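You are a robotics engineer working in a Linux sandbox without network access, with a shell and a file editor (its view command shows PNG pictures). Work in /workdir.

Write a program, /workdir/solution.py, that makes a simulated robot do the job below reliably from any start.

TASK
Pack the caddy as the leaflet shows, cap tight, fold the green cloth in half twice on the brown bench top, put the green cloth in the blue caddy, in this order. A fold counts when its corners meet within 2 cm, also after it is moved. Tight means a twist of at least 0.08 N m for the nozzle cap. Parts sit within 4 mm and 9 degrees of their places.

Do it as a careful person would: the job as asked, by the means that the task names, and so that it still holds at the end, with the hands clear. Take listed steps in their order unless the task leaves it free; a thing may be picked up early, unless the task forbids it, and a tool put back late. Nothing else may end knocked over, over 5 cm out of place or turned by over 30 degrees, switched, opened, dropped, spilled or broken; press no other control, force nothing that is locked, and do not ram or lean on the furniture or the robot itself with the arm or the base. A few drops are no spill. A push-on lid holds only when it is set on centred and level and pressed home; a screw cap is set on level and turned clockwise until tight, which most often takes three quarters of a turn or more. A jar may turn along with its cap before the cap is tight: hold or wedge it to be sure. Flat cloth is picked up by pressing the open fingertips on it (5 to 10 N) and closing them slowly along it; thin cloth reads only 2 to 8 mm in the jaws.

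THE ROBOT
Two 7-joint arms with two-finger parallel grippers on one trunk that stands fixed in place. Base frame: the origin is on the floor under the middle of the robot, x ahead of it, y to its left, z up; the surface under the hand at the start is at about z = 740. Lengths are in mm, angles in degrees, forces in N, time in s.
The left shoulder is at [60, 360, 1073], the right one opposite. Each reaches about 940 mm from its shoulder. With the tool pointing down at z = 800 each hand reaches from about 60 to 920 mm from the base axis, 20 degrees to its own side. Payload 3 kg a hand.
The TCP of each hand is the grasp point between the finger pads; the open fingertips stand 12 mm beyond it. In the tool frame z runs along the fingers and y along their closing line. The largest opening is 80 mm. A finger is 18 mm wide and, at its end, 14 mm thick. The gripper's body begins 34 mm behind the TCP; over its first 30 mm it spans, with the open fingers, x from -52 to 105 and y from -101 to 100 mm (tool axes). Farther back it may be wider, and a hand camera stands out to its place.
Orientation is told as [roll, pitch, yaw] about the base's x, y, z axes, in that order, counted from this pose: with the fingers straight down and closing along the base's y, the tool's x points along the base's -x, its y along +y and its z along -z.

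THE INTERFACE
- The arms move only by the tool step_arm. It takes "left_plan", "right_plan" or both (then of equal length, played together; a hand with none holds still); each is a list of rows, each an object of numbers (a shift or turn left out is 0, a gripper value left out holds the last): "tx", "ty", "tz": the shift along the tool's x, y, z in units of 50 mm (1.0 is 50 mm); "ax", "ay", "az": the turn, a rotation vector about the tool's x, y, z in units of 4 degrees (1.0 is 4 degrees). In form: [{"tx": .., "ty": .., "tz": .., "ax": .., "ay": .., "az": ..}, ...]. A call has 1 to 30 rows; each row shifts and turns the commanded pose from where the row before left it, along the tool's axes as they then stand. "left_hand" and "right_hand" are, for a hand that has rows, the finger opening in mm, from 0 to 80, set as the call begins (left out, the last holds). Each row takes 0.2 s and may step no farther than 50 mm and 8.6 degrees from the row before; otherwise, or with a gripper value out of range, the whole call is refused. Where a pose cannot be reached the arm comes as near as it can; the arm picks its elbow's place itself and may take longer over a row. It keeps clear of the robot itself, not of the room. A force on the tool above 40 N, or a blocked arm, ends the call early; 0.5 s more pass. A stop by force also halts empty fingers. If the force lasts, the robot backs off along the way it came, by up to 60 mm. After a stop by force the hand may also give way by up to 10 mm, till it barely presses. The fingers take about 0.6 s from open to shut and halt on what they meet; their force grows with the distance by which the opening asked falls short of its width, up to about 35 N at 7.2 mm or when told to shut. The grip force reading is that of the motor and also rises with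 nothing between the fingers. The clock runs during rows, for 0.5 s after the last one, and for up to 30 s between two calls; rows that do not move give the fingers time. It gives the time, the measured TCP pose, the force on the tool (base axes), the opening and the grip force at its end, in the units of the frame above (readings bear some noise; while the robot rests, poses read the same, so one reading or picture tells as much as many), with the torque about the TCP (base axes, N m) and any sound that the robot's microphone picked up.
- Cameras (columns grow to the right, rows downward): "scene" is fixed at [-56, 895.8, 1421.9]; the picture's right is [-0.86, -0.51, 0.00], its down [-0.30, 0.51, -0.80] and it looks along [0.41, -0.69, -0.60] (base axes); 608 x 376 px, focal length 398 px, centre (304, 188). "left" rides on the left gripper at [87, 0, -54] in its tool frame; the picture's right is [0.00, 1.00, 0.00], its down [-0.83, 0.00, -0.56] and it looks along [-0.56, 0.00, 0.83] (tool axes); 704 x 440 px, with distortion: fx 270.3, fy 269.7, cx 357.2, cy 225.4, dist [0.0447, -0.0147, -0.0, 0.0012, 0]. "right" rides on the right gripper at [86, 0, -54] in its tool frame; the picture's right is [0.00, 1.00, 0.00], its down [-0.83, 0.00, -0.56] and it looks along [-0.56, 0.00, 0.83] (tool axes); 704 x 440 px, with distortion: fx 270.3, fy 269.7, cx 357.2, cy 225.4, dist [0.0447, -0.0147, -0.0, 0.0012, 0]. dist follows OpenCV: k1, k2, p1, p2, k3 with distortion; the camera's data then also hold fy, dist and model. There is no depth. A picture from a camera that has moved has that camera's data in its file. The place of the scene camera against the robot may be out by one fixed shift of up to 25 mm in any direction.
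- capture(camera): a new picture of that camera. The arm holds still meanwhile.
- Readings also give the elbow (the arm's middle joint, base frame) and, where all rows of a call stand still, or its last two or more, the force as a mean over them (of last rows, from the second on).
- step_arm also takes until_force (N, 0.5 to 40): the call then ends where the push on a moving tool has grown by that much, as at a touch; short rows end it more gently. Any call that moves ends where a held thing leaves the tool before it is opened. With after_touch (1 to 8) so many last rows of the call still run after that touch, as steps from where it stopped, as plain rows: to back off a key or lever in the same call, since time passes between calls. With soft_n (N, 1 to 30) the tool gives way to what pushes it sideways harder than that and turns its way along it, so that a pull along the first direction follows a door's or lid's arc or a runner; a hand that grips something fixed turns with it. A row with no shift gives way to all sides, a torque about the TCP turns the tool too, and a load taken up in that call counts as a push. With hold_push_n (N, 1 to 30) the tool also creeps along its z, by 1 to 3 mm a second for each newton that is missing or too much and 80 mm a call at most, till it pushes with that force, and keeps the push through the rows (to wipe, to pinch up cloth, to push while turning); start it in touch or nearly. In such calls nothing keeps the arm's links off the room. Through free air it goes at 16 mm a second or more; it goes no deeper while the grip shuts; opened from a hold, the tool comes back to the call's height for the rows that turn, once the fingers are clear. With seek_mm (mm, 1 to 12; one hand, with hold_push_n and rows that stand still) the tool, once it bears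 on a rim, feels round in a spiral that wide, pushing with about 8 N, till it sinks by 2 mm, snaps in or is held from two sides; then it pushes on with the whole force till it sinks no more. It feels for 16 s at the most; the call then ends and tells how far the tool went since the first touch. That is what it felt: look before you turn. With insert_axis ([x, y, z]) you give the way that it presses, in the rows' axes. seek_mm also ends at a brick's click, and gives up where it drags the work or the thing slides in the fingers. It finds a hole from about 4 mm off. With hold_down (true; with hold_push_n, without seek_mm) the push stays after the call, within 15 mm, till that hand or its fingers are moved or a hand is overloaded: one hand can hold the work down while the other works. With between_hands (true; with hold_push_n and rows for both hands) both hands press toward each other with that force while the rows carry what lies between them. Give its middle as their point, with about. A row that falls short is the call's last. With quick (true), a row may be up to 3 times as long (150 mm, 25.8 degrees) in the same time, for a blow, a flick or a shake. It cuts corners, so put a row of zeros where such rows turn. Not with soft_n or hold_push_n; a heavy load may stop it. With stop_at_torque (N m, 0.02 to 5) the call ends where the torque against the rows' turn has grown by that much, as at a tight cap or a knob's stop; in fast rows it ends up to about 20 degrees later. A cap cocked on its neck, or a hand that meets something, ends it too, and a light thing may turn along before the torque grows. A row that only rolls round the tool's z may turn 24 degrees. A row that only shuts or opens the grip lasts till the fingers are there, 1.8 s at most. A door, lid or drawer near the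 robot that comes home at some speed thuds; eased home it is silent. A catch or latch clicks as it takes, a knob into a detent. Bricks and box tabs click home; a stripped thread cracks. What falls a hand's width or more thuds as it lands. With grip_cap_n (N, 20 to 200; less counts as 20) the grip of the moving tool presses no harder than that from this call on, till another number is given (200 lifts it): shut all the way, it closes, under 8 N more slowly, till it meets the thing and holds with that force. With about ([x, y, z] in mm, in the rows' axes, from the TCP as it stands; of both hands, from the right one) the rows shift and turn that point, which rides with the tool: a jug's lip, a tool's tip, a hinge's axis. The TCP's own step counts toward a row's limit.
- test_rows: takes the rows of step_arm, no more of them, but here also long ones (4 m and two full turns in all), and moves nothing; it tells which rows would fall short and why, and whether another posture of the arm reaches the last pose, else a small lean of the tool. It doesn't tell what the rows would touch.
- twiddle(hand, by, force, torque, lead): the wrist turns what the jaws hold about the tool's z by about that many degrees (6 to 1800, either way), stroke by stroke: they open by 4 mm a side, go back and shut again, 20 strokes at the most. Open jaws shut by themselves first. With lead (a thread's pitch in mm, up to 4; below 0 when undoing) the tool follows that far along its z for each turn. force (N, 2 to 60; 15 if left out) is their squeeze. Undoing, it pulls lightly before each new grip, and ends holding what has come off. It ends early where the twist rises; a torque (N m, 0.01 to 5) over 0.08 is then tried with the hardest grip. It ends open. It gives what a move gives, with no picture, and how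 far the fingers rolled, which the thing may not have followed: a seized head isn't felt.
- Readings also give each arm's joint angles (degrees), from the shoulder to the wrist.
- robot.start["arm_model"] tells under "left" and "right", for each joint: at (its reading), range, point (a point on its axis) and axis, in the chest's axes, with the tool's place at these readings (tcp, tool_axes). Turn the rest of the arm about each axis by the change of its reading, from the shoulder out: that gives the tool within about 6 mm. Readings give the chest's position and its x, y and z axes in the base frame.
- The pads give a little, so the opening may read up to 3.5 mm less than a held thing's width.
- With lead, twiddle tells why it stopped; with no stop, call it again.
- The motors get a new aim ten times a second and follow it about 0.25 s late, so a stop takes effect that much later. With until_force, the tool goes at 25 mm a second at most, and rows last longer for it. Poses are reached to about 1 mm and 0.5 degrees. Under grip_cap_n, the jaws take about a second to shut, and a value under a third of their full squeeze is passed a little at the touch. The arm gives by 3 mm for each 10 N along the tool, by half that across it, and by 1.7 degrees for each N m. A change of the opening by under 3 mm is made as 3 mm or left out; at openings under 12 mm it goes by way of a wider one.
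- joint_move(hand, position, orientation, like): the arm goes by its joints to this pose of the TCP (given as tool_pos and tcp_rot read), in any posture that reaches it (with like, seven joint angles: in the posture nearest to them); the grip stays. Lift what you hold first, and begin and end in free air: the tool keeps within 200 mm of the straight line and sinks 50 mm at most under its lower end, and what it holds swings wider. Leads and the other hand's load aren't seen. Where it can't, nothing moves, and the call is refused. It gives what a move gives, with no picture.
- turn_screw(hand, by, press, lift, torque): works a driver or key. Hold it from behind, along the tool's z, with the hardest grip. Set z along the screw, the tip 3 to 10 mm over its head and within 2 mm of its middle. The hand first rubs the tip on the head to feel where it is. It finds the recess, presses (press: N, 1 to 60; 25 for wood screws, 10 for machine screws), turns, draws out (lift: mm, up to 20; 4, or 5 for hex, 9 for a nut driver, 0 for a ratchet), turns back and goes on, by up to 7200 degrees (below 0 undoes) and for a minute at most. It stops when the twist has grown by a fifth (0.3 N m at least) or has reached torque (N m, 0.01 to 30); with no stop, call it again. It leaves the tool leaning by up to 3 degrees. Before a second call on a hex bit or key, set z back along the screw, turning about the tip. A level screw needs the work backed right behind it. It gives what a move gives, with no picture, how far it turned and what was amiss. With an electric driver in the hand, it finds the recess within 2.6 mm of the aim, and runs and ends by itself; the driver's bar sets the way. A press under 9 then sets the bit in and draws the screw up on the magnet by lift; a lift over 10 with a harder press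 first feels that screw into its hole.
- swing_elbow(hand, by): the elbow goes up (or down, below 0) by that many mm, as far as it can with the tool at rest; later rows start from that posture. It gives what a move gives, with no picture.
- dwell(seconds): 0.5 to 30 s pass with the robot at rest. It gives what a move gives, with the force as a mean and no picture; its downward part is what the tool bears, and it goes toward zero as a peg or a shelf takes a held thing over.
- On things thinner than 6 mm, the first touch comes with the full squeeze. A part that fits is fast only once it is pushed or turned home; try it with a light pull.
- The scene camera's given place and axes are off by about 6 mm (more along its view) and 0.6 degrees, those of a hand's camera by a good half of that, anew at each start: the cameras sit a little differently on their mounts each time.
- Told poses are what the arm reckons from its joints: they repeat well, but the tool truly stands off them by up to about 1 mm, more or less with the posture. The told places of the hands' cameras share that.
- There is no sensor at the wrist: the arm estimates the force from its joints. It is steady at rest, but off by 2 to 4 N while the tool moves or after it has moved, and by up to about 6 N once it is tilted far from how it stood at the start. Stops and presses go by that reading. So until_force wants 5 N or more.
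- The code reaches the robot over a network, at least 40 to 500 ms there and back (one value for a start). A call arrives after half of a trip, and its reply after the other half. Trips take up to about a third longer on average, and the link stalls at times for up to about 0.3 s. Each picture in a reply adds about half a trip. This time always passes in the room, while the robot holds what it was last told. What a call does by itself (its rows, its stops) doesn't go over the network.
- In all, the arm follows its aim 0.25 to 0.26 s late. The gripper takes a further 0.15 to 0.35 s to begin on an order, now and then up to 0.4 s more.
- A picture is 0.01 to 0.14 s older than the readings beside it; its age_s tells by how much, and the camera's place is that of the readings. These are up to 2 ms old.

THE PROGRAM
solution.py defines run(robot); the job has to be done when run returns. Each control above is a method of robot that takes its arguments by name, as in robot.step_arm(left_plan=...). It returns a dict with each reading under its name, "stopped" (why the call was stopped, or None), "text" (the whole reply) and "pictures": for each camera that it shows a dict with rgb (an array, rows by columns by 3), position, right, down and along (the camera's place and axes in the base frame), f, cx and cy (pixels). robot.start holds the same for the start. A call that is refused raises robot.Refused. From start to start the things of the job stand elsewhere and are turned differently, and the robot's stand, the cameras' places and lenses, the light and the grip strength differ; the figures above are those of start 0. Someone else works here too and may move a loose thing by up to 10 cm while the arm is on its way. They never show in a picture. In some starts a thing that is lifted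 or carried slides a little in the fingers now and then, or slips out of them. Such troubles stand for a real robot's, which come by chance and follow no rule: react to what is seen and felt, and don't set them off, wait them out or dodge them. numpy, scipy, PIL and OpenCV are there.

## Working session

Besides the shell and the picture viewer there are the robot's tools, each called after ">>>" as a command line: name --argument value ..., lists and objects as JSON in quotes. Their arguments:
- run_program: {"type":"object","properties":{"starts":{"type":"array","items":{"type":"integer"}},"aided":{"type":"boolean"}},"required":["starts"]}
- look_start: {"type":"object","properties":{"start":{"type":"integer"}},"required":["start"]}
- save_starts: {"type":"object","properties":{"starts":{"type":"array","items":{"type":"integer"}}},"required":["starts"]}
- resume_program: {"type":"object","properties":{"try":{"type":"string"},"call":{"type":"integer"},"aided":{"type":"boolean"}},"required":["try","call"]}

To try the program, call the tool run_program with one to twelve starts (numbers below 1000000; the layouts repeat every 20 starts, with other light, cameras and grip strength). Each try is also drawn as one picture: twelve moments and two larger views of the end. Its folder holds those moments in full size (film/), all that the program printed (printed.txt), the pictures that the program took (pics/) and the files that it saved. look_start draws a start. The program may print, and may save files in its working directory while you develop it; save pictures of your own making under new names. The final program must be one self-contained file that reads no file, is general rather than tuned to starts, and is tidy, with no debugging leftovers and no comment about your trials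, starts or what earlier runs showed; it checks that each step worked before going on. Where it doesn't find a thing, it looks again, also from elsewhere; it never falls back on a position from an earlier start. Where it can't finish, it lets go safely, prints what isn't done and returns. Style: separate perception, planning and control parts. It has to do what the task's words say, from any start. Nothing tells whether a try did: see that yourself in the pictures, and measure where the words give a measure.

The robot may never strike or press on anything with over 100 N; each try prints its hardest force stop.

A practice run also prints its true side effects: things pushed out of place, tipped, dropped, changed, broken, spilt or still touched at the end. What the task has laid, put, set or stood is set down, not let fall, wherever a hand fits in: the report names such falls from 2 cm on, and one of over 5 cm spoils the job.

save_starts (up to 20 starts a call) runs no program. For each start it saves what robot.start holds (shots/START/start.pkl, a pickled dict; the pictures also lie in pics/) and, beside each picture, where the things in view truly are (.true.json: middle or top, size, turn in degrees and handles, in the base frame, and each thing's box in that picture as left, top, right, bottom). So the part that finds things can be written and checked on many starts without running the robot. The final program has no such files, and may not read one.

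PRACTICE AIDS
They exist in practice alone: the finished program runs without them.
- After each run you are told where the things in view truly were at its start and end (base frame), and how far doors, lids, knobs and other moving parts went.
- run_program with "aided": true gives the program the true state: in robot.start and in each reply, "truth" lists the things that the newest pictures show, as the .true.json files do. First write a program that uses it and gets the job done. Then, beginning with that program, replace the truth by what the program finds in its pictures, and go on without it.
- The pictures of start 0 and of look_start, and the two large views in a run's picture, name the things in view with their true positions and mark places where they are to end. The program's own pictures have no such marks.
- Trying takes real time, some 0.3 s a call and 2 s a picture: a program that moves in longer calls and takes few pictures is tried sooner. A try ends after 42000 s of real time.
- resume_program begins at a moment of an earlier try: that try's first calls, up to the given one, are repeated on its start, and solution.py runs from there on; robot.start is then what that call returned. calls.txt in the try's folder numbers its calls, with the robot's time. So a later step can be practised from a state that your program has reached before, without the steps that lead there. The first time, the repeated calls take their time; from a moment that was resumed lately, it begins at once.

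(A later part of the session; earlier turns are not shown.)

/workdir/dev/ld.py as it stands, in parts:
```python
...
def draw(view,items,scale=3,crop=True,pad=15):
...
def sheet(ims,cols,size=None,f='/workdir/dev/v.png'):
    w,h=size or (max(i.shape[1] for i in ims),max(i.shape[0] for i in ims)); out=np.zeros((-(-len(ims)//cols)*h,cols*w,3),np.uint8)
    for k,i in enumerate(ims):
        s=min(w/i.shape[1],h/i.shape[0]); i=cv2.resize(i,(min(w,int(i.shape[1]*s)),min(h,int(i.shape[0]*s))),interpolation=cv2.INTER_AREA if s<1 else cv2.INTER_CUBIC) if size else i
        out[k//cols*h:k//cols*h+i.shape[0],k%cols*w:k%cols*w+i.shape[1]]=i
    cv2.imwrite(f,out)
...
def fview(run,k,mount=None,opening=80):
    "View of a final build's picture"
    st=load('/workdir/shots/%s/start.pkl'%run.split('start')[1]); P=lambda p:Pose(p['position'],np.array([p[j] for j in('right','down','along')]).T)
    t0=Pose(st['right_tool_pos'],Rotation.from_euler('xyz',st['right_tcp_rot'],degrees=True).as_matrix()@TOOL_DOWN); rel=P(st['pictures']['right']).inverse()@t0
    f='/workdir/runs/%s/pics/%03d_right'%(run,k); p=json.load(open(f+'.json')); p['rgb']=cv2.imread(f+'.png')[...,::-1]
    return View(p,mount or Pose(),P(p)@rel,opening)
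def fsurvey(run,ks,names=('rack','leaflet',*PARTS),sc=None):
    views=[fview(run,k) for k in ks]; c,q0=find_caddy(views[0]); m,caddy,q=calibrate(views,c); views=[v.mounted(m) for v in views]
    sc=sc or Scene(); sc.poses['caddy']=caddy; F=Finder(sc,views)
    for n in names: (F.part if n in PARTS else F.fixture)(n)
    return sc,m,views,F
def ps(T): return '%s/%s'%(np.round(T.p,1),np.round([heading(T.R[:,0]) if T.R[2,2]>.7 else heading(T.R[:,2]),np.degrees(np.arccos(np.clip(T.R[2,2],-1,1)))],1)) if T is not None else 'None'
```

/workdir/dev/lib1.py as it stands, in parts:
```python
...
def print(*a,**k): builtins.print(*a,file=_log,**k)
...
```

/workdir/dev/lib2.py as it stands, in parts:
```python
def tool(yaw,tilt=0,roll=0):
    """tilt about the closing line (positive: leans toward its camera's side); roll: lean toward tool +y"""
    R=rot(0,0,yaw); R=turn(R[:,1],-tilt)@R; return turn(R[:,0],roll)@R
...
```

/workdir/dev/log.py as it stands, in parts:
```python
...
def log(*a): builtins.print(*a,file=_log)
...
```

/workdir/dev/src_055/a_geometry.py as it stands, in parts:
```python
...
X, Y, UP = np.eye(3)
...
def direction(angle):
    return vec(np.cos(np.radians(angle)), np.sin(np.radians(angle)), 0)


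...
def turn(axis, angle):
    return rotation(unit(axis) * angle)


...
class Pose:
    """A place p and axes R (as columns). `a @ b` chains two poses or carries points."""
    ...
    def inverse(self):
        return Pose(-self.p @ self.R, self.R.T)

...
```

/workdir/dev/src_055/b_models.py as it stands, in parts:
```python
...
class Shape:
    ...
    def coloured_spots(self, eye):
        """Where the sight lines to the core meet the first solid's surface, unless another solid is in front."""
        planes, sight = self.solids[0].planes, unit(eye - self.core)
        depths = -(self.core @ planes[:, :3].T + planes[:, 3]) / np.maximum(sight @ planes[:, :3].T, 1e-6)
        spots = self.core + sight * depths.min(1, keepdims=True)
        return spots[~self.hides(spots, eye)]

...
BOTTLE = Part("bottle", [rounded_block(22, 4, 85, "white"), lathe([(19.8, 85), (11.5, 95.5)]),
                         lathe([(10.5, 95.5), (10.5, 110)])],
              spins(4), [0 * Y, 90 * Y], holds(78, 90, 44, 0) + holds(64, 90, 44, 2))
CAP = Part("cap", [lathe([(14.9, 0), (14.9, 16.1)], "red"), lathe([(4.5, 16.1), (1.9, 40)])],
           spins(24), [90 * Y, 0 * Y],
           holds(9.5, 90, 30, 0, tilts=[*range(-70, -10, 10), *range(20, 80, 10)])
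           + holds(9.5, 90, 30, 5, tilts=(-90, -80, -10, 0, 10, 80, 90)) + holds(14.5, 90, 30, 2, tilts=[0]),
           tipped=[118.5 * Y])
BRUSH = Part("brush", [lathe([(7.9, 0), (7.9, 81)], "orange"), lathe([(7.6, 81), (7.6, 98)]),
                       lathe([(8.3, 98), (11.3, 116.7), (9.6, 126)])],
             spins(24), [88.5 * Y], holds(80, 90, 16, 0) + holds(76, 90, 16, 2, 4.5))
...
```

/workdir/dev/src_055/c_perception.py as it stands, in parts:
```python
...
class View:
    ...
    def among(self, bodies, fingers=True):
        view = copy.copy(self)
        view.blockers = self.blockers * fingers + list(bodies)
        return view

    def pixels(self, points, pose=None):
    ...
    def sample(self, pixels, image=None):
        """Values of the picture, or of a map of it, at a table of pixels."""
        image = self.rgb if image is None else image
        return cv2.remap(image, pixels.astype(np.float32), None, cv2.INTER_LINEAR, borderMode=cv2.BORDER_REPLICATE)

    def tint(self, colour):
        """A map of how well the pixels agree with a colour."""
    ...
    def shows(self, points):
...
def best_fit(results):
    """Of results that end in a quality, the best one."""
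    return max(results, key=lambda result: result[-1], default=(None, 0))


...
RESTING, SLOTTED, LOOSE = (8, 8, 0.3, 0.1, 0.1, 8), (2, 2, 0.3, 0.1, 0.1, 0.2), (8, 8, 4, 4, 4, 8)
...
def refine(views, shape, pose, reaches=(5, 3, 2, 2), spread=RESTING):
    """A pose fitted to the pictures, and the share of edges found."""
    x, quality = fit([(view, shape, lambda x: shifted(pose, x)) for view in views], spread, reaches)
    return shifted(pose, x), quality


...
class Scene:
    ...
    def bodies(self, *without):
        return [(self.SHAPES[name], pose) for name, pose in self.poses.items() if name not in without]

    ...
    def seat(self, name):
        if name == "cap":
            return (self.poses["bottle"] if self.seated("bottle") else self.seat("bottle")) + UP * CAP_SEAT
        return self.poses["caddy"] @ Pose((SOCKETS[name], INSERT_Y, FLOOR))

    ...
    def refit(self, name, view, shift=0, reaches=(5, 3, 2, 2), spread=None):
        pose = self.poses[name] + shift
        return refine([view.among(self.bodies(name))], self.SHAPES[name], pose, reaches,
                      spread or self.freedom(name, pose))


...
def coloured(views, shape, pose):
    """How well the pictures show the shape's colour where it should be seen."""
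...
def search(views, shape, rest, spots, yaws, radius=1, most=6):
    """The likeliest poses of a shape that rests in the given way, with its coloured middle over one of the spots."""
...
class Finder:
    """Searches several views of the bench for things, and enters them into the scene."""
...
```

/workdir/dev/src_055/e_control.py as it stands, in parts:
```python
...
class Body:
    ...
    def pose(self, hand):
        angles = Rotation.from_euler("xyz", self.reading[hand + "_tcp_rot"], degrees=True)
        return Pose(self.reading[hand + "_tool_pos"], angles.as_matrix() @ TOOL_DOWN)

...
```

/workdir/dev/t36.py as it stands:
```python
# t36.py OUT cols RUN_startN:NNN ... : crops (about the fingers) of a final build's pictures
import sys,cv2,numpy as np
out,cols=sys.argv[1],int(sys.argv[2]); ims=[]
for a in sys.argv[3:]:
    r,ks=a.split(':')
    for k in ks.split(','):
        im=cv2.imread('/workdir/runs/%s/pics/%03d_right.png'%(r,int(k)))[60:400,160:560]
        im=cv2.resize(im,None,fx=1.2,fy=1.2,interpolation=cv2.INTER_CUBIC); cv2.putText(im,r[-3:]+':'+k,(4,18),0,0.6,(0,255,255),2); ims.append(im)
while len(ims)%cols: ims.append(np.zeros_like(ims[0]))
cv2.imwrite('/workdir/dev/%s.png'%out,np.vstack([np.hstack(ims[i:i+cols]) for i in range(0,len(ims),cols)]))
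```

View /workdir/dev/v.png

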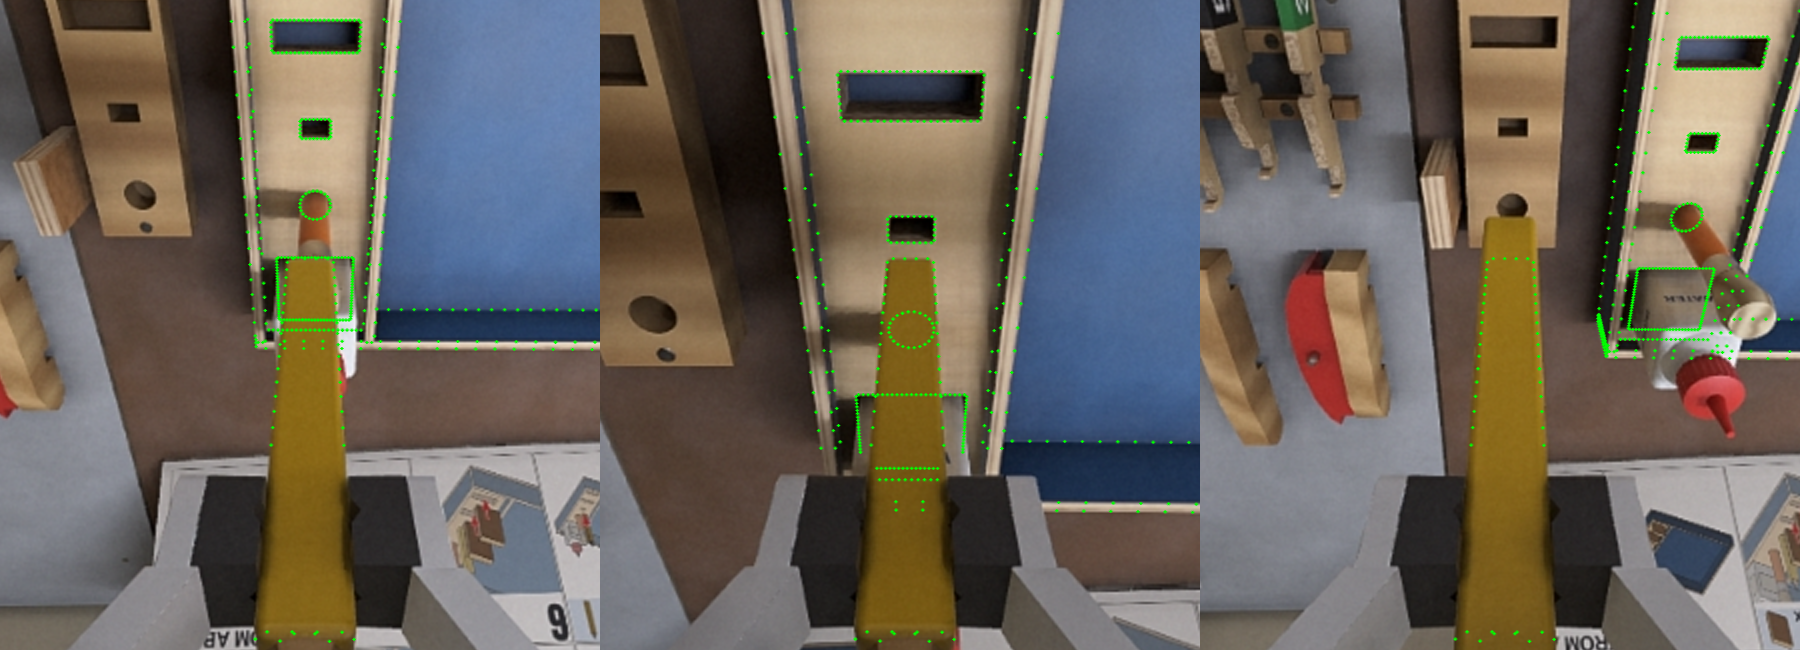

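```bash
cd /workdir; cat > dev/t37.py <<'E'
# insertion statistics from logs
import glob,re,sys,collections
for pat in sys.argv[1:]:
  for f in sorted(glob.glob('/workdir/runs/%s*/log.txt'%pat)):
    L=open(f).read().split('\n'); name=None; out=[]; cur=None
    for l in L:
        if l.startswith('== TAKE'): name=l[8:]
        if ' push_in ' in l and l.startswith('   #'):
            if cur is None: cur=[name,0,'',None]; out.append(cur)
            m=re.search(r' r \[(.*?)\] \[(.*?)\] F\[(.*?)\]',l); cur[3]=m.group(2)
            if "'until_force': 6" in l and 'stopped' in l: cur[1]+=1
            if 'seek' in l: cur[2]=l.split("] [")[-1][:150]
        elif l.startswith('   #') and 'pic' not in l: cur=None
    print(f.split('/')[3],' '.join('%s:%d'%(n[:3],k) for n,k,s,r in out),[ (n,r,s) for n,k,s,r in out if s] or '')
E
python3 dev/t37.py 045 046 054 058 | cut -c1-420; grep -h "RECOVER" runs/04[5-9]*/log.txt runs/05*/log.txt | sort | uniq -c | sort -rn | cut -c1-150
```

```text
045_start220  
045_start221  
045_start222  
045_start223  
045_start224  
045_start225  
045_start226  
045_start227  
045_start228  
045_start229  
046_start241  
046_start243  
046_start244  
046_start245  
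046_start246  
046_start249  
046_start252  
046_start253  
046_start254  
046_start255  
054_start680 bot:0 bru:0 pen:1 fir:0 sec:0 [('pencil', '0.2, 10.1, -0.9', "'the right tool went since the first touch: [0.0, 0.2, 0.1]']")]
054_start682 bot:0 bru:0 pen:1 fir:0 sec:1 [('pencil', '0.9, 0.5, 0.0', "'the right tool went since the first touch: [4.6, -2.8, -24.6]', 'stopped in row 3 (right hand): it sank and bears again, or is held from two sides; t"), ('second pad', '0.0, -0.4, 0.0', "'the right tool went since the first touch: [-4.0, -1.3, -0.1]', 'stopped in row 3 (right hand): it sank and bears again, or is held from two sides; t")]
054_start683 bot:0 bru:0 pen:1 fir:0 sec:0 [('pencil', '0.5, 0.3, -179.7', "'the right tool went since the first touch: [-2.4, 0.3, -24.0]', 'stopped in row 3 (right hand): it sank and bears again, or is held from two sides; t")]
054_start685 bot:0 bru:0 pen:0 fir:0 sec:0 
054_start686 bot:0 bru:0 pen:1 fir:0 [('pencil', '-1.4, 0.1, 0.3', "'the right tool went since the first touch: [-2.9, 1.8, -24.4]', 'stopped in row 3 (right hand): it sank and bears again, or is held from two sides; t")]
054_start687 bot:1 bru:0 pen:0 fir:0 sec:0 [('bottle', '-0.5, 40.1, 89.0', "'the right tool went since the first touch: [-1.4, -9.4, 0.2]']")]
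054_start688 bot:0 bru:0 pen:0 fir:1 sec:0 [('first pad', '0.1, 20.5, 179.6', "'the right tool went since the first touch: [1.0, -1.5, -24.0]', 'stopped in row 3 (right hand): it sank and bears again, or is held from two sides; t")]
054_start693 bot:0 bru:0 pen:0 fir:0 sec:0 
054_start695 bot:0 bru:0 pen:0 fir:0 sec:1 [('second pad', '0.6, 0.0, 0.1', "'the right tool went since the first touch: [-0.4, 0.1, -23.7]', 'stopped in row 3 (right hand): it sank and bears again, or is held from two sides; t")]
054_start697 bot:1 bru:0 pen:0 fir:0 sec:0 [('bottle', '0.5, 80.1, 90.7', "'the right tool went since the first touch: [-2.5, -1.3, -24.0]', 'stopped in row 3 (right hand): it sank and bears again, or is held from two sides; ")]
054_start698 bot:0 bru:0 pen:1 fir:0 sec:0 [('pencil', '-0.7, -0.5, 0.0', "'the right tool went since the first touch: [-0.8, 2.2, -24.0]', 'stopped in row 3 (right hand): it sank and bears again, or is held from two sides; t")]
054_start699 bot:0 
058_start800 bot:0 bru:0 pen:0 fir:1 sec:0 [('first pad', '0.4, 59.6, 90.1', "'the right tool went since the first touch: [-1.9, -1.3, -24.0]', 'stopped in row 3 (right hand): it sank and bears again, or is held from two sides; ")]
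058_start809 bot:0 bru:0 pen:0 fir:1 sec:0 [('first pad', '1.0, 60.8, -89.2', "'the right tool went since the first touch: [-1.1, 1.8, -23.6]', 'stopped in row 3 (right hand): it sank and bears again, or is held from two sides; t")]
058_start810 bot:1 bru:0 pen:0 fir:0 sec:1 [('bottle', '0.1, 39.9, 90.4', "'the right tool went since the first touch: [-3.6, -2.0, -24.0]', 'stopped in row 3 (right hand): it sank and bears again, or is held from two sides; "), ('second pad', '-0.3, -0.2, -0.2', "'the right tool went since the first touch: [-0.8, -1.8, -23.8]', 'stopped in row 3 (right hand): it sank and bears again, or is held from two sides; ")]
058_start814 bot:0 bru:0 pen:0 fir:0 sec:0 
058_start816 bot:0 bru:0 pen:0 fir:1 sec:1 [('first pad', '-0.9, 50.0, 89.1', "'the right tool went since the first touch: [-1.0, -1.6, -24.0]', 'stopped in row 3 (right hand): it sank and bears again, or is held from two sides; "), ('second pad', '-0.1, 9.2, -0.6', "'the right tool went since the first touch: [0.7, -0.6, -23.9]', 'stopped in row 3 (right hand): it sank and bears again, or is held from two sides; t")
058_start819 bot:0 bru:0 pen:0 fir:0 sec:0 
     88 == RECOVER
     31 == RECOVER the caddy is not where it was
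     24 == RECOVER the brush is not to be seen
      9 == RECOVER the held thing left the fingers
      7 == RECOVER the cap is not to be seen
      6 == RECOVER the first pad is not to be seen
      5 == RECOVER the fingers did not close on the cap
      4 == RECOVER the cap is not where it was
      2 == RECOVER the hand finds no way to take the cap
      1 == RECOVER the hand met something on its way to the cap
      1 == RECOVER the hand finds no way to take the brush
      1 == RECOVER the first pad does not go in
      1 == RECOVER the cap has left the fingers
      1 == RECOVER the bottle does not show in its seat
      1 == RECOVER stopped in row 7 (right hand): the arm was blocked; the commanded pose is now the measured one
      1 == RECOVER stopped in row 5 (right hand): the force on the tool passed its limit at 40 N (the readings are from after the stop); the commanded
```

```bash
cd /workdir; cat > dev/t38.py <<'E'
# list of transfers from logs
import glob,re,sys
for pat in sys.argv[1:]:
  for f in sorted(glob.glob('/workdir/runs/%s*/log.txt'%pat)):
    L=open(f).read().split('\n'); out=[]; plans={}
    for i,l in enumerate(L):
        if l.startswith(('direct','aside')): plans[l.split()[0]]=' '.join(l.split()[2:6])
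        if l.startswith('== TAKE'):
            nx=next((x for x in L[i:] if 'pic v' in x),''); kind='aside' if 'aside' in nx else 'direct'
            out.append('%s%s %s'%(l[8:11],'*' if kind=='aside' else '',plans.get(kind)))
        if l.startswith('== RECOVER '): out.append('!'+l[11:45])
        if l.startswith('== PACKED'): break
    print(f.split('/')[3][-3:],' | '.join(out))
E
python3 dev/t38.py 054 058 | cut -c1-520
```

```text
680 bot c8 w44/62 (-79,-40) (0,-40) | cap* c26 w42/56 (-160,0) (-166,0) | cap c16 w30/48 (90,10) (105,-80) | bru c17 w16/34 (-44,-50) (105,-50) | pen c7 w14/32 (0,-10) (0,-10) | fir c17 w12/30 (-10,-60) (90,-60) | sec c6 w40/58 (15,-20) (0,-20) | !the brush is not to be seen | !the brush is not to be seen | !the brush is not to be seen | !the brush is not to be seen | !the brush is not to be seen | !the brush is not to be seen | !the brush is not to be seen
682 bot c7 w44/62 (106,-40) (90,-40) | cap* c27 w42/56 (160,-30) (135,-30) | !stopped in row 7 (right hand): the | cap* c28 w34/48 (-160,-15) (175,-15) | cap c14 w30/48 (-150,20) (150,-70) | bru c16 w16/34 (-74,-50) (-134,-50) | pen c0 w14/32 (0,0) (0,0) | fir c15 w40/58 (0,20) (0,20) | sec c5 w40/58 (54,0) (0,0)
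683 bot c8 w44/62 (177,-40) (89,-40) | cap* c21 w41/55 (-10,0) (-18,0) | cap c17 w30/48 (59,10) (119,-80) | bru c17 w16/34 (-75,-50) (-135,-50) | pen c0 w14/32 (0,0) (0,0) | !the held thing left the fingers | pen c1 w14/32 (179,0) (179,0) | fir c19 w12/30 (-90,-60) (-90,-60) | !the held thing left the fingers | fir c16 w40/58 (0,-20) (179,-20) | sec c9 w40/58 (94,0) (0,0)
685 bot* c14 w44/62 (-77,-40) (-90,-40) | cap* c36 w33/47 (-180,15) (170,15) | bot c7 w44/62 (90,-40) (90,-40) | !the held thing left the fingers | bot c12 w44/62 (167,20) (89,-70) | cap c13 w30/48 (140,20) (149,-70) | bru c17 w16/34 (-74,-50) (-135,-50) | pen c0 w14/32 (0,0) (0,0) | fir c26 w12/30 (60,-50) (89,-50) | sec c3 w40/58 (-34,0) (0,0)
686 bot c7 w44/62 (62,-40) (90,-40) | cap c16 w30/48 (45,20) (90,-70) | bru c17 w16/34 (-29,-60) (150,-60) | pen c0 w14/32 (0,0) (0,0) | fir c10 w40/58 (67,-20) (-179,-20) | sec* c129 w40/58 (111,0) (120,0) | sec* c125 w40/58 (120,0) (120,0) | sec* c125 w40/58 (120,0) (120,0) | sec* c125 w40/58 (120,0) (120,0) | sec* c125 w40/58 (120,0) (120,0) | sec* c125 w40/58 (120,0) (120,0) | sec* c125 w40/58 (120,0) (120,0) | sec* c125 w40/58 (120,0) (120,0) | sec* c125 w40/58 (119,0) (120,0) | sec* c125 w40/58 (120,0) (120,0
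687 bot c7 w44/62 (91,-40) (90,-40) | !the bottle does not show in its se | cap* c23 w34/48 (50,0) (122,0) | !the held thing left the fingers | cap c18 w30/48 (57,10) (104,-80) | bru c18 w16/34 (-44,-50) (104,-50) | pen c1 w14/32 (0,0) (-1,0) | !the held thing left the fingers | pen c3 w14/32 (-179,0) (179,0) | fir c61 w40/58 (47,-20) (179,-20) | sec c25 w12/30 (-76,-60) (-90,-60)
688 bot c7 w44/62 (-40,-40) (0,-40) | cap c27 w30/48 (29,0) (104,-90) | bru c16 w16/34 (-74,-50) (-135,-50) | pen c0 w14/32 (0,0) (0,0) | fir c14 w40/58 (0,-20) (-179,-20) | sec c5 w40/58 (0,0) (0,0) | !the brush is not to be seen | !the brush is not to be seen | !the brush is not to be seen | !the brush is not to be seen
693 bot c7 w44/62 (105,-40) (90,-40) | cap c26 w30/48 (144,0) (105,-90) | bru c17 w16/34 (-74,-50) (-134,-50) | pen c0 w14/32 (0,0) (0,0) | fir c31 w40/58 (31,-20) (179,-20) | sec c1 w40/58 (10,0) (0,0) | !the brush is not to be seen | !the brush is not to be seen | !the brush is not to be seen
695 bot c10 w44/62 (-66,-40) (-89,-40) | cap c32 w30/48 (-154,0) (149,-90) | bru c17 w16/34 (-44,-50) (104,-50) | pen c0 w14/32 (0,0) (0,0) | fir c11 w40/58 (148,20) (0,20) | sec c3 w40/58 (37,0) (0,0) | !the brush is not to be seen | !the brush is not to be seen | !the brush is not to be seen
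697 bot c7 w44/62 (82,-40) (89,-40) | !the held thing left the fingers | bot c16 w44/62 (-84,10) (89,-80) | cap c20 w30/48 (155,20) (149,-70) | !the cap is not where it was | cap c17 w30/48 (165,10) (104,-80) | bru c18 w16/34 (-75,-50) (-135,-50) | pen c0 w14/32 (0,0) (0,0) | fir c21 w12/30 (-90,-50) (-90,-50) | sec c4 w40/58 (-53,-10) (0,-10)
698 bot c8 w44/62 (146,-40) (89,-40) | cap* c22 w33/47 (130,0) (130,0) | !the held thing left the fingers | cap* c29 w27/34 (80,-15) (85,7) | !the fingers did not close on the c | cap [0.0s] | !the hand finds no way to take the  | cap* c34 w18/25 (170,0) (57,4) | !the fingers did not close on the c | cap* c26 w17/31 (-10,0) (-27,0) | cap c17 w30/48 (59,-20) (149,70) | bru c17 w16/34 (-44,-50) (104,-50) | pen c2 w14/32 (0,0) (0,0) | fir c17 w12/30 (-109,-60) (-90,-60) | sec c18 w40/58 (27,-20) (0,-20)
699 bru* c45 w16/34 (-75,-80) (90,9) | bot c8 w44/62 (150,-40) (89,-40) | cap* c23 w25/39 (90,0) (93,0) | !the fingers did not close on the c | !the brush is not to be seen | !the brush is not to be seen | !the brush is not to be seen | !the brush is not to be seen | !the brush is not to be seen | !the brush is not to be seen | !the brush is not to be seen
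800 bot c8 w44/62 (101,40) (-179,40) | cap* c21 w41/55 (-160,0) (-166,0) | cap c17 w30/48 (90,10) (105,-80) | bru c17 w16/34 (-44,-50) (105,-50) | pen c7 w14/32 (0,-10) (0,-10) | fir c17 w12/30 (-10,-60) (90,-60) | sec c6 w40/58 (16,-20) (0,-20)
809 bot c8 w44/62 (154,-40) (89,-40) | cap* c64 w30/44 (-120,0) (-60,0) | cap c17 w30/48 (150,20) (149,-70) | bru c16 w16/34 (-75,-50) (-135,-50) | pen c0 w14/32 (0,0) (0,0) | fir c15 w12/30 (-138,-60) (-90,-60) | sec c18 w40/58 (-67,-20) (0,-20)
810 bot c7 w44/62 (106,-40) (89,-40) | cap* c21 w30/48 (65,-20) (30,-20) | cap c18 w30/48 (-150,20) (149,-70) | bru c17 w16/34 (-45,-50) (104,-50) | pen c0 w14/32 (0,0) (0,0) | fir c19 w40/58 (125,20) (0,20) | sec c4 w40/58 (-78,0) (0,0)
814 bot c10 w44/62 (108,-40) (90,-40) | cap c23 w30/48 (159,0) (150,-90) | !the cap is not where it was | cap c23 w30/48 (159,0) (150,-90) | bru c17 w16/34 (-74,-50) (-134,-50) | pen c0 w14/32 (0,0) (0,0) | fir c8 w40/58 (26,-20) (-179,-20) | sec c2 w40/58 (93,0) (0,0)
816 bot c8 w44/62 (155,-40) (90,-40) | cap c15 w30/48 (115,-20) (150,70) | bru c17 w16/34 (-44,-50) (105,-50) | pen c1 w14/32 (0,0) (0,0) | fir c28 w12/30 (6,-50) (90,-50) | sec c5 w40/58 (66,-10) (0,-10)
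819 bru* c45 w16/34 (-75,-80) (90,9) | bot c8 w44/62 (150,-40) (89,-40) | cap* c23 w25/39 (90,0) (93,0) | !the fingers did not close on the c | cap* c21 w41/55 (-80,0) (-49,0) | cap c20 w30/48 (30,-10) (104,80) | bru* c30 w14/21 (80,-15) (80,-15) | !the held thing left the fingers | bru* c46 w13/20 (-100,-15) (-93,-15) | bru c18 w16/34 (90,9) (105,-80) | pen c0 w14/32 (0,0) (0,0) | fir* c16 w12/30 (162,0) (150,0) | fir c16 w12/30 (150,-60) (90,-60) | sec c14 w40/58 (66,-20) (0,-20)
```

```bash
cd /workdir; cat > /tmp/a.py <<'E'
exec(open('/workdir/dev/ld.py').read())
Q={}
_e=Finder.enter
def ent(s,name,pose,q,least): print('  ',name,ps(pose),'%.2f'%q); return _e(s,name,pose,q,least)
Finder.enter=ent
for R,ks in (('057_start816',[70,73,75,78,82]),('057_start809',[264,266,268,270,272]),('057_start814',[264,266,268,271,273]),('057_start814',[367,369,371,373,375])):
    print(R); sc,m,views,F=fsurvey(R,ks,('rack','bottle','cap','brush','pencil'))
E
OMP_NUM_THREADS=1 timeout 550 python3 /tmp/a.py;  python3 dev/t36.py v 4 057_start809:252,254,264,266,268,270,272,274 057_start814:367,369,371,375
```

```text
057_start816
   rack [ 438.3 -319.5  739.9]/[0.  0.1] 0.77
   bottle [ 564.5 -219.6  745.1]/[-0.1  0. ] 0.47
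   cap [ 390.9 -494.7  776.6]/[-8.9 96.3] 0.41
   brush [ 503.5 -319.6  744.6]/[0.  0.1] 0.76
   pencil [ 457.6 -319.8  744.8]/[0.  0.1] 0.71
057_start809
   rack [ 487.5 -420.   740.6]/[-0.1  0.1] 0.78
   bottle [ 610.2 -320.1  745.8]/[-0.6  0. ] 0.39
   cap [ 610.2 -320.5  841.9]/[-0.6  0. ] 0.78
   brush [ 552.3 -420.4  745.5]/[-0.1  0.1] 0.01
   pencil [ 506.6 -419.8  745.5]/[-0.1  0.1] 0.67
057_start814
   rack [ 587.7 -370.8  740.2]/[0.1 0.1] 0.83
   bottle [ 713.1 -269.4  745.2]/[0.1 0. ] 0.40
   cap [ 713.1 -269.5  841.4]/[0.1 0. ] 0.79
   brush [ 656.3 -270.2  745.4]/[0.1 0. ] 0.73
   pencil [ 612.1 -276.7  773.8]/[42.2 79.2] 0.67
057_start814
   rack [ 587.6 -370.3  740.5]/[0.1 0.1] 0.85
   bottle [ 712.7 -269.4  745.3]/[0.1 0. ] 0.42
   cap [ 713.  -269.5  841.5]/[0.1 0. ] 0.85
   brush [ 655.4 -270.   745.6]/[0.1 0. ] 0.73
   pencil [ 615.1 -270.4  745.3]/[0.1 0. ] 0.22
```

View /workdir/dev/v.png

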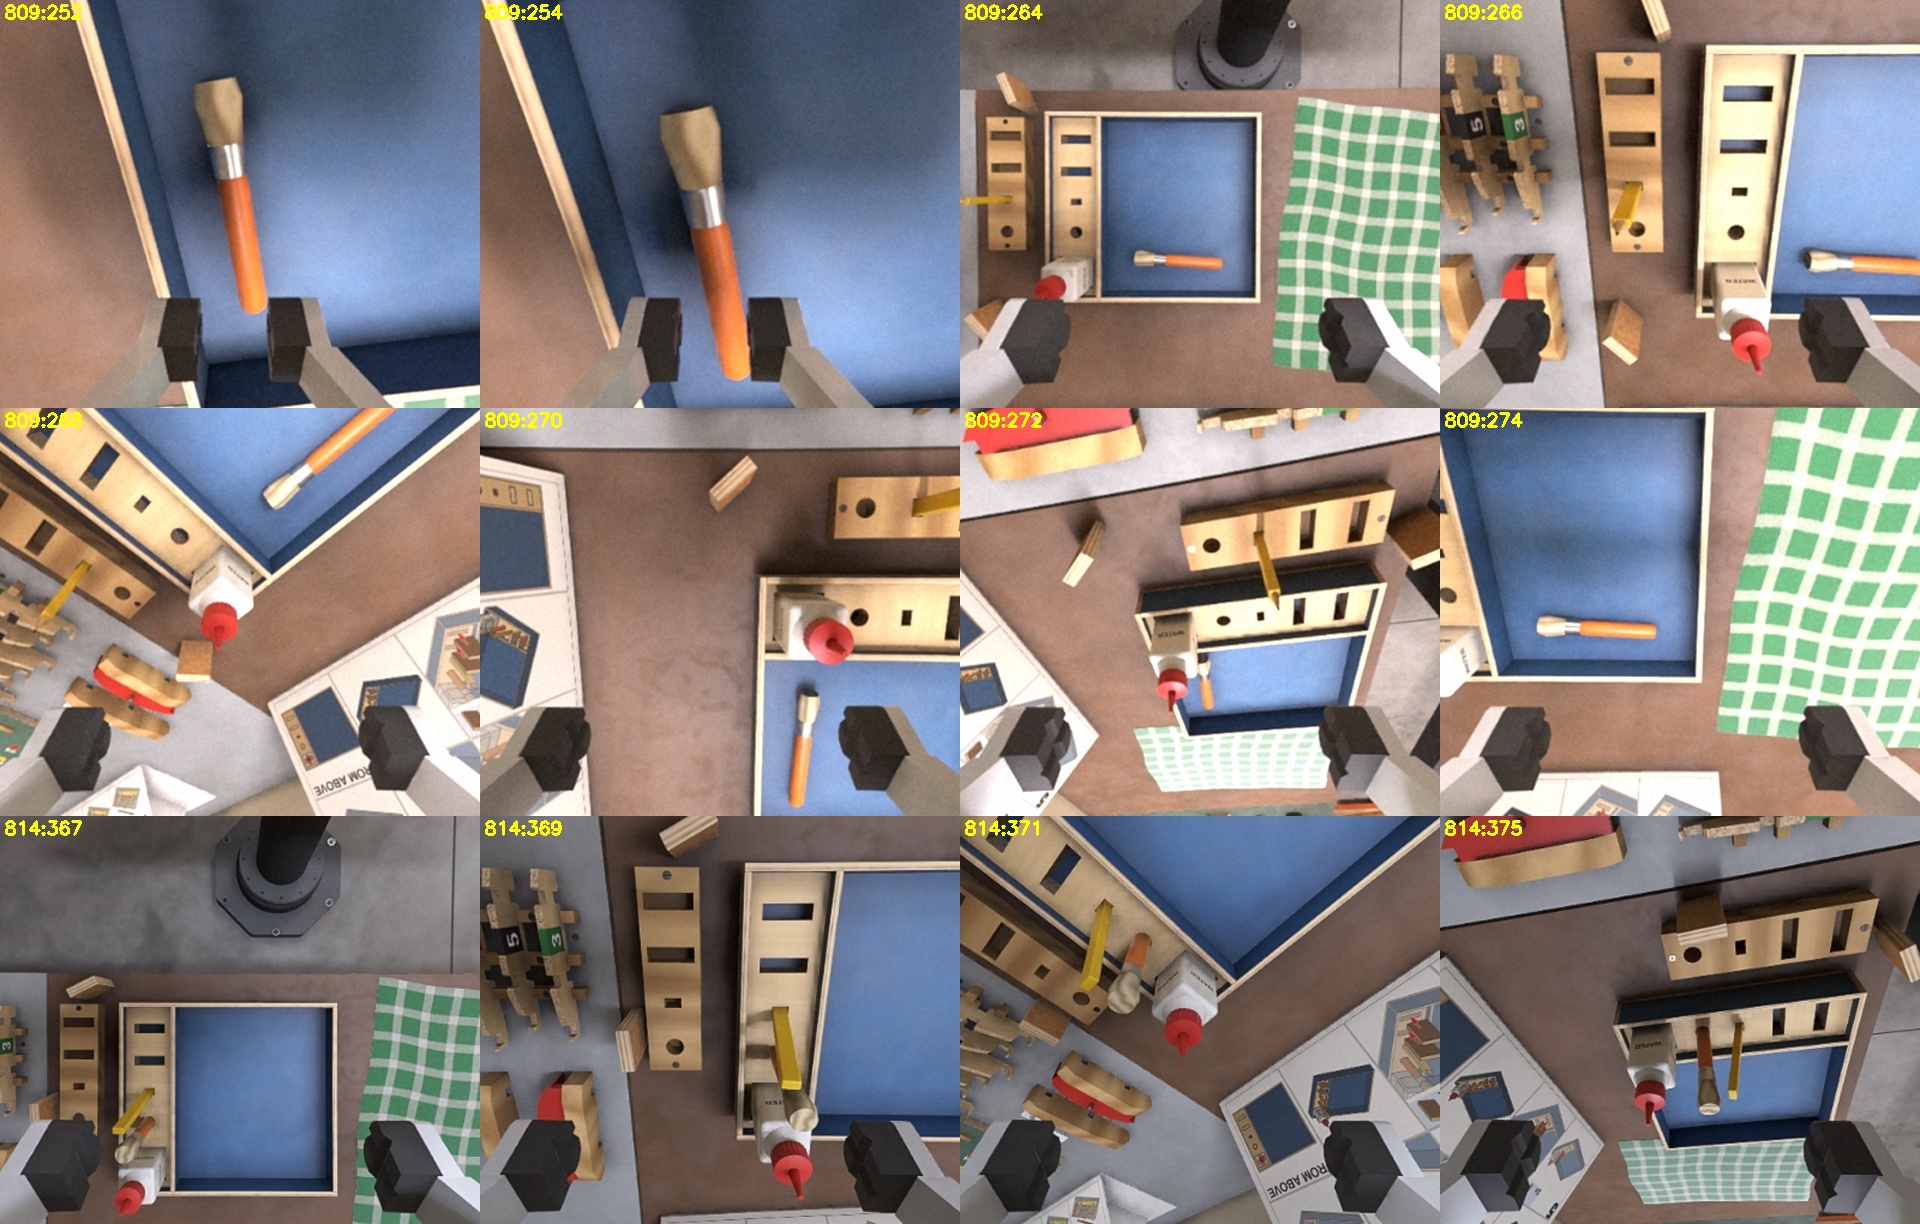

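>>> save_starts --starts '[801,804,806,810,811,812,815,819]'

```text
shots/801: start.pkl, pics/000_scene.true.json, pics/000_right.true.json, pics/000_left.true.json
shots/804: start.pkl, pics/000_scene.true.json, pics/000_right.true.json, pics/000_left.true.json
shots/806: start.pkl, pics/000_scene.true.json, pics/000_right.true.json, pics/000_left.true.json
shots/810: start.pkl, pics/000_scene.true.json, pics/000_right.true.json, pics/000_left.true.json
shots/811: start.pkl, pics/000_scene.true.json, pics/000_right.true.json, pics/000_left.true.json
shots/812: start.pkl, pics/000_scene.true.json, pics/000_right.true.json, pics/000_left.true.json
shots/815: start.pkl, pics/000_scene.true.json, pics/000_right.true.json, pics/000_left.true.json
shots/819: start.pkl, pics/000_scene.true.json, pics/000_right.true.json, pics/000_left.true.json
```

```bash
cd /workdir; cat > /tmp/a.py <<'E'
exec(open('/workdir/dev/ld.py').read())
R='057_start809'
sc,m,views,F=fsurvey(R,[264,266,268,270,272],('rack','bottle','cap'))
g=Pose((598,-177,756),turn(UP,-90)@turn(Y,88.5))@Pose(-BRUSH.middle)
p,q=refine(views,BRUSH.shape,g,(9,6,4,3,2)); print(ps(p),q,coloured(views,BRUSH.shape,p))
for v in views:
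    s=p@BRUSH.shape.coloured_spots(p.inverse()@v.pose.p); px=v.pixels(s[None]); print(v.sample(px)[0].mean(0),v.sample(px,v.chroma)[0].mean(0),v.sample(px,v.tint('orange'))[0].mean())
for n in ('bottle',):
    vs=[v.among(sc.bodies(n)) for v in views]; p,q=refine(vs,BOTTLE.shape,sc.seat(n),spread=SLOTTED); print(n,q,coloured(vs,BOTTLE.shape,p))
    for v in vs:
        s=p@BOTTLE.shape.coloured_spots(p.inverse()@v.pose.p); s=s[v.shows(s)]
        if len(s): px=v.pixels(s[None]); print(len(s),v.sample(px)[0].mean(0),v.sample(px,v.chroma)[0].T,v.sample(px,v.tint('white'))[0].mean())
sheet([draw(v,[(BOTTLE.shape,p)],5) for v in vs],5,(380,500))
E
OMP_NUM_THREADS=1 timeout 550 python3 /tmp/a.py
```

```text
[ 603.1 -114.8  754.3]/[-94.3  88.5] 0.7422679779104874 0.2958025
[242.17 141.61  84.17] [0.47 0.44] 0.73649377
[249.78 178.06 107.27] [0.3  0.47] 0.2207381
[252.87 177.95  99.29] [0.31 0.54] 0.112409614
[241.44 161.58  94.88] [0.37 0.5 ] 0.40325546
[249.9  178.03 103.6 ] [0.28 0.46] 0.036919627
bottle 0.6455591639366606 0.8039381
7 [191.4  172.94 158.35] [[0.11 0.07 0.06 0.07 0.05 0.06 0.06]
 [0.16 0.08 0.06 0.06 0.03 0.07 0.06]] 0.9439378
10 [223.31 205.12 185.95] [[ 0.13  0.13 -0.03  0.12  0.11 -0.03  0.13 -0.01  0.12 -0.03]
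 [ 0.18  0.18 -0.01  0.15  0.15 -0.02  0.2   0.02  0.18 -0.  ]] 0.93228596
8 [233.09 216.08 200.38] [[ 0.12  0.12  0.06  0.05 -0.03 -0.02  0.05  0.04]
 [ 0.17  0.16  0.04  0.04 -0.01 -0.01  0.07  0.07]] 0.9548334
6 [201.41 181.81 161.05] [[0.13 0.12 0.04 0.03 0.13 0.02]
 [0.2  0.2  0.06 0.03 0.2  0.04]] 0.90356785
8 [155.71 129.45 103.84] [[0.17 0.08 0.17 0.16 0.16 0.09 0.18 0.16]
 [0.24 0.1  0.22 0.23 0.21 0.14 0.27 0.23]] 0.5968626
```

View /workdir/dev/v.png

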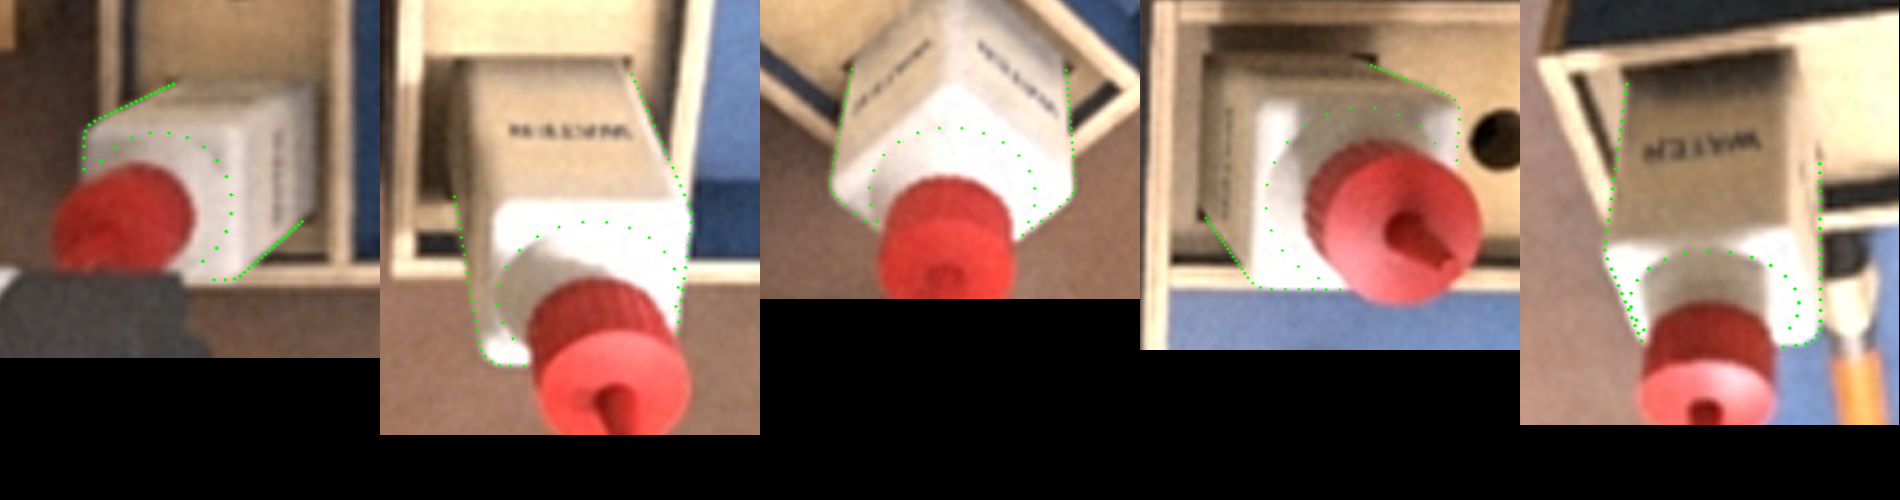

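```bash
cd /workdir; for s in 800 809 810 814 816 819; do echo == $s; grep -A1 -E "set_on |set_on>let_go" runs/058_start$s/log.txt | grep -v "^--" | cut -c1-230 | sed 's/q\[.*\] //' ; grep -A8 "set_on {'until" runs/058_start$s/log.txt | grep "T cap" | tail -3; grep "refit bottle" runs/058_start$s/log.txt | tail -1; done; cat > /tmp/a.py <<'E'
exec(open('/workdir/dev/ld.py').read())
R='057_start816'
sc,m,views,F=fsurvey(R,[5,7,9,12,14],('rack',))
sc.poses['bottle']=sc.seat('bottle'); print(ps(sc.poses['bottle']),m.p); ims=[]
for k in (38,56,64):
    v=fview(R,k,m,{38:53,56:30,64:39}[k]); 
    if k==56: 
        g=Pose(v.tool.p-UP*9.5); c,q=refine([v],CAP.shape,g,spread=(1,1,1,2,2,1)); print('cap',ps(g),ps(c),q); v=v.among([(CAP.shape,c)])
    p,q=sc.refit('bottle',v); print(k,ps(v.tool),ps(p),q)
    items=[(BOTTLE.shape,p)]
    if k==64:
        c,q=best_fit(refine([v],CAP.shape,Pose(p.p+UP*105,turn(direction(a),15)),(12,8,5,3,2),(3,3,3,10,10,1)) for a in range(0,360,45)); print('cap',ps(c),c.R[:,2],q); items.append((CAP.shape,c))
    ims.append(draw(v,items,3))
sheet(ims,3,(600,700))
E
OMP_NUM_THREADS=1 timeout 550 python3 /tmp/a.py
```

```text
== 800
   #66 step_ t173(517) set_on  r [514.0, -169.3, 868.7] [0.8, 79.9, 105.7] F[1.0, 0.5, -2.0] w28.6 
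      T cap [514.0, -169.0, 879.0] yaw 120.0 tilt 0
   #67 step_ t176(529) set_on {'until_force': 5} r [513.6, -169.3, 857.4] [0.7, 80.0, 106.1] F[-0.7, 0.7, -2.1] w28.6 ["stopped in row 12 (right hand): the force on the tool changed by as much as w
      T cap [514.0, -169.0, 868.0] yaw 121.0 tilt 0
   #71 pic v018 step>set_on>let_go>look
   #72 step_ t184(546) withdraw  r [501.2, -127.5, 947.2] [1.6, 79.9, 106.7] F[0.1, 1.2, -0.7] w38.4 
      T cap [514.0, -169.0, 868.0] yaw 121.0 tilt 0
      T cap [514.0, -169.0, 868.0] yaw 121.0 tilt 0
      T cap [514.0, -169.0, 868.0] yaw 121.0 tilt 0
refit bottle [ 514.2 -168.6  744.6]/[179.8   0.3] q0.65 err [ 0.4  0.6 -1.4] true [514.0, -169.0, 801.0] yaw -90.0 tilt 0 [0.0s]
== 809
   #68 step_ t165(474) set_on  r [612.8, -320.2, 869.1] [0.1, 70.2, 150.0] F[4.6, 4.6, -1.7] w28.2 
      T cap [613.0, -320.0, 878.0] yaw 134.0 tilt 0
   #69 step_ t168(485) set_on {'until_force': 5} r [613.1, -320.8, 859.1] [0.2, 70.1, 150.1] F[4.2, 5.8, -1.1] w28.2 ["stopped in row 12 (right hand): the force on the tool changed by as much as 
      T cap [613.0, -320.0, 868.0] yaw 134.0 tilt 0
   #73 pic v018 step>set_on>let_go>look
   #74 step_ t176(503) withdraw  r [576.1, -299.6, 937.4] [-0.8, 69.9, 149.2] F[3.1, 4.8, -1.9] w39.4 
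      T cap [613.0, -321.0, 868.0] yaw 134.0 tilt 0
      T cap [613.0, -321.0, 868.0] yaw 134.0 tilt 0
      T cap [613.0, -321.0, 868.0] yaw 134.0 tilt 0
refit bottle [ 613.1 -320.9  745.3]/[90.2  0.7] q0.69 err [-0.3 -0.5 -0.7] true [613.0, -320.0, 801.0] yaw 90.0 tilt 0 [0.0s]
== 810
   #69 step_ t164(489) set_on  r [662.3, -319.4, 869.2] [-0.5, 70.0, 149.5] F[2.2, -0.5, 0.8] w28.3 
      T cap [663.0, -320.0, 878.0] yaw 135.0 tilt 0
   #70 step_ t167(502) set_on {'until_force': 5} r [662.2, -318.8, 859.6] [-0.3, 70.0, 149.6] F[0.4, -1.0, 1.7] w28.3 ["stopped in row 11 (right hand): the force on the tool changed by as much as
      T cap [662.0, -320.0, 868.0] yaw 135.0 tilt 0
   #74 pic v018 step>set_on>let_go>look
   #75 step_ t175(521) withdraw  r [625.7, -297.8, 937.5] [0.1, 69.8, 150.0] F[1.3, -2.2, 0.0] w39.3 
      T cap [662.0, -319.0, 868.0] yaw 135.0 tilt 0
      T cap [662.0, -319.0, 868.0] yaw 135.0 tilt 0
      T cap [662.0, -319.0, 868.0] yaw 135.0 tilt 0
refit bottle [ 663.1 -319.5  744.6]/[90.1  0.9] q0.66 err [ 0.3  1.3 -1.4] true [662.0, -321.0, 801.0] yaw -180.0 tilt 0 [0.0s]
== 814
   #65 step_ t129(361) set_on  r [713.5, -270.3, 867.9] [71.5, 90.0, -138.6] F[-0.2, -1.8, 0.2] w28.3 
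      T cap [714.0, -272.0, 879.0] yaw 135.0 tilt 0
   #66 step_ t132(376) set_on {'until_force': 5} r [713.6, -269.8, 857.2] [93.9, 90.0, -116.2] F[-0.2, -2.1, -1.0] w28.3 ["stopped in row 14 (right hand): the force on the tool changed by as much a
      T cap [714.0, -271.0, 868.0] yaw 135.0 tilt 0
   #70 pic v020 step>set_on>let_go>look
   #71 step_ t140(395) withdraw  r [674.1, -248.2, 966.7] [-5.2, 89.7, 145.0] F[0.5, -2.4, -1.1] w39.3 
      T cap [714.0, -271.0, 868.0] yaw 135.0 tilt 0
      T cap [714.0, -271.0, 868.0] yaw 135.0 tilt 0
      T cap [714.0, -271.0, 868.0] yaw 135.0 tilt 0
refit bottle [ 712.9 -269.9  744.1]/[90.1  0.4] q0.75 err [-0.8 -0.1 -1.9] true [714.0, -270.0, 801.0] yaw -90.0 tilt 0 [0.0s]
== 816
   #47 step_ t94(284) set_on  r [563.8, -219.2, 868.8] [0.2, -69.9, 149.6] F[0.8, 2.5, -2.0] w29.2 
      T cap [564.0, -219.0, 879.0] yaw -30.0 tilt 0
   #48 step_ t97(293) set_on {'until_force': 5} r [563.8, -219.8, 857.6] [0.4, -70.0, 149.5] F[1.7, 1.7, -2.3] w29.2 ["stopped in row 12 (right hand): the force on the tool changed by as much as w
      T cap [564.0, -220.0, 868.0] yaw -30.0 tilt 0
   #52 pic v014 step>set_on>let_go>look
   #53 step_ t104(311) withdraw  r [600.1, -241.4, 990.3] [0.2, -70.1, 149.9] F[0.5, -0.6, -2.8] w39.1 
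      T cap [564.0, -219.0, 868.0] yaw -30.0 tilt 0
      T cap [564.0, -219.0, 868.0] yaw -30.0 tilt 0
      T cap [564.0, -219.0, 868.0] yaw -30.0 tilt 0
refit bottle [ 564.5 -219.9  744.7]/[90.4  0.4] q0.73 err [ 1.6  0.5 -1.3] true [563.0, -220.0, 801.0] yaw -90.0 tilt 0 [0.0s]
== 819
   #108 step_ t253(732) set_on  r [614.5, -268.5, 868.7] [-0.5, -79.9, 105.2] F[0.9, -0.6, -0.3] w28.4 
      T cap [615.0, -269.0, 879.0] yaw -60.0 tilt 0
   #109 step_ t257(743) set_on {'until_force': 5} r [614.3, -268.9, 857.6] [0.1, -79.9, 105.2] F[-0.6, -1.4, -0.8] w28.4 ["stopped in row 13 (right hand): the force on the tool changed by as much a
      T cap [615.0, -269.0, 868.0] yaw -60.0 tilt 0
   #113 pic v029 step>set_on>let_go>look
   #114 step_ t264(763) withdraw  r [626.5, -311.4, 1003.6] [1.2, -79.8, 103.8] F[0.6, -1.0, -2.3] w39.3 
      T cap [614.0, -269.0, 868.0] yaw -60.0 tilt 0
      T cap [614.0, -269.0, 868.0] yaw -60.0 tilt 0
      T cap [614.0, -269.0, 868.0] yaw -60.0 tilt 0
refit bottle [ 614.9 -269.4  744.3]/[89.9  0.7] q0.70 err [ 0.8  0.3 -1.7] true [614.0, -269.0, 801.0] yaw 180.0 tilt 0 [0.0s]
[ 564.  -219.7  745.4]/[0.1 0. ] [-2.51  2.42  0.54]
38 [ 564.3 -189.7  857.7]/[-89.7 139.9] [ 564.7 -219.3  745.2]/[0.1 0. ] 0.6850428500644156
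cap [ 563.4 -219.3  868.9]/[0. 0.] [ 563.8 -219.1  869.7]/[0.  1.8] 0.33482038757905247
56 [ 563.4 -219.3  878.4]/[150.3 110.3] [ 565.  -220.   745.2]/[0.2 0. ] 0.5096416384331189
64 [ 606.3 -241.6  880.4]/[150.2 110. ] [ 564.6 -219.9  745.1]/[0.1 0. ] 0.5663939593378459
cap [ 566.8 -221.2  847.7]/[-2.8 18.3] [0.26 0.18 0.95] 0.8149600177256068
```

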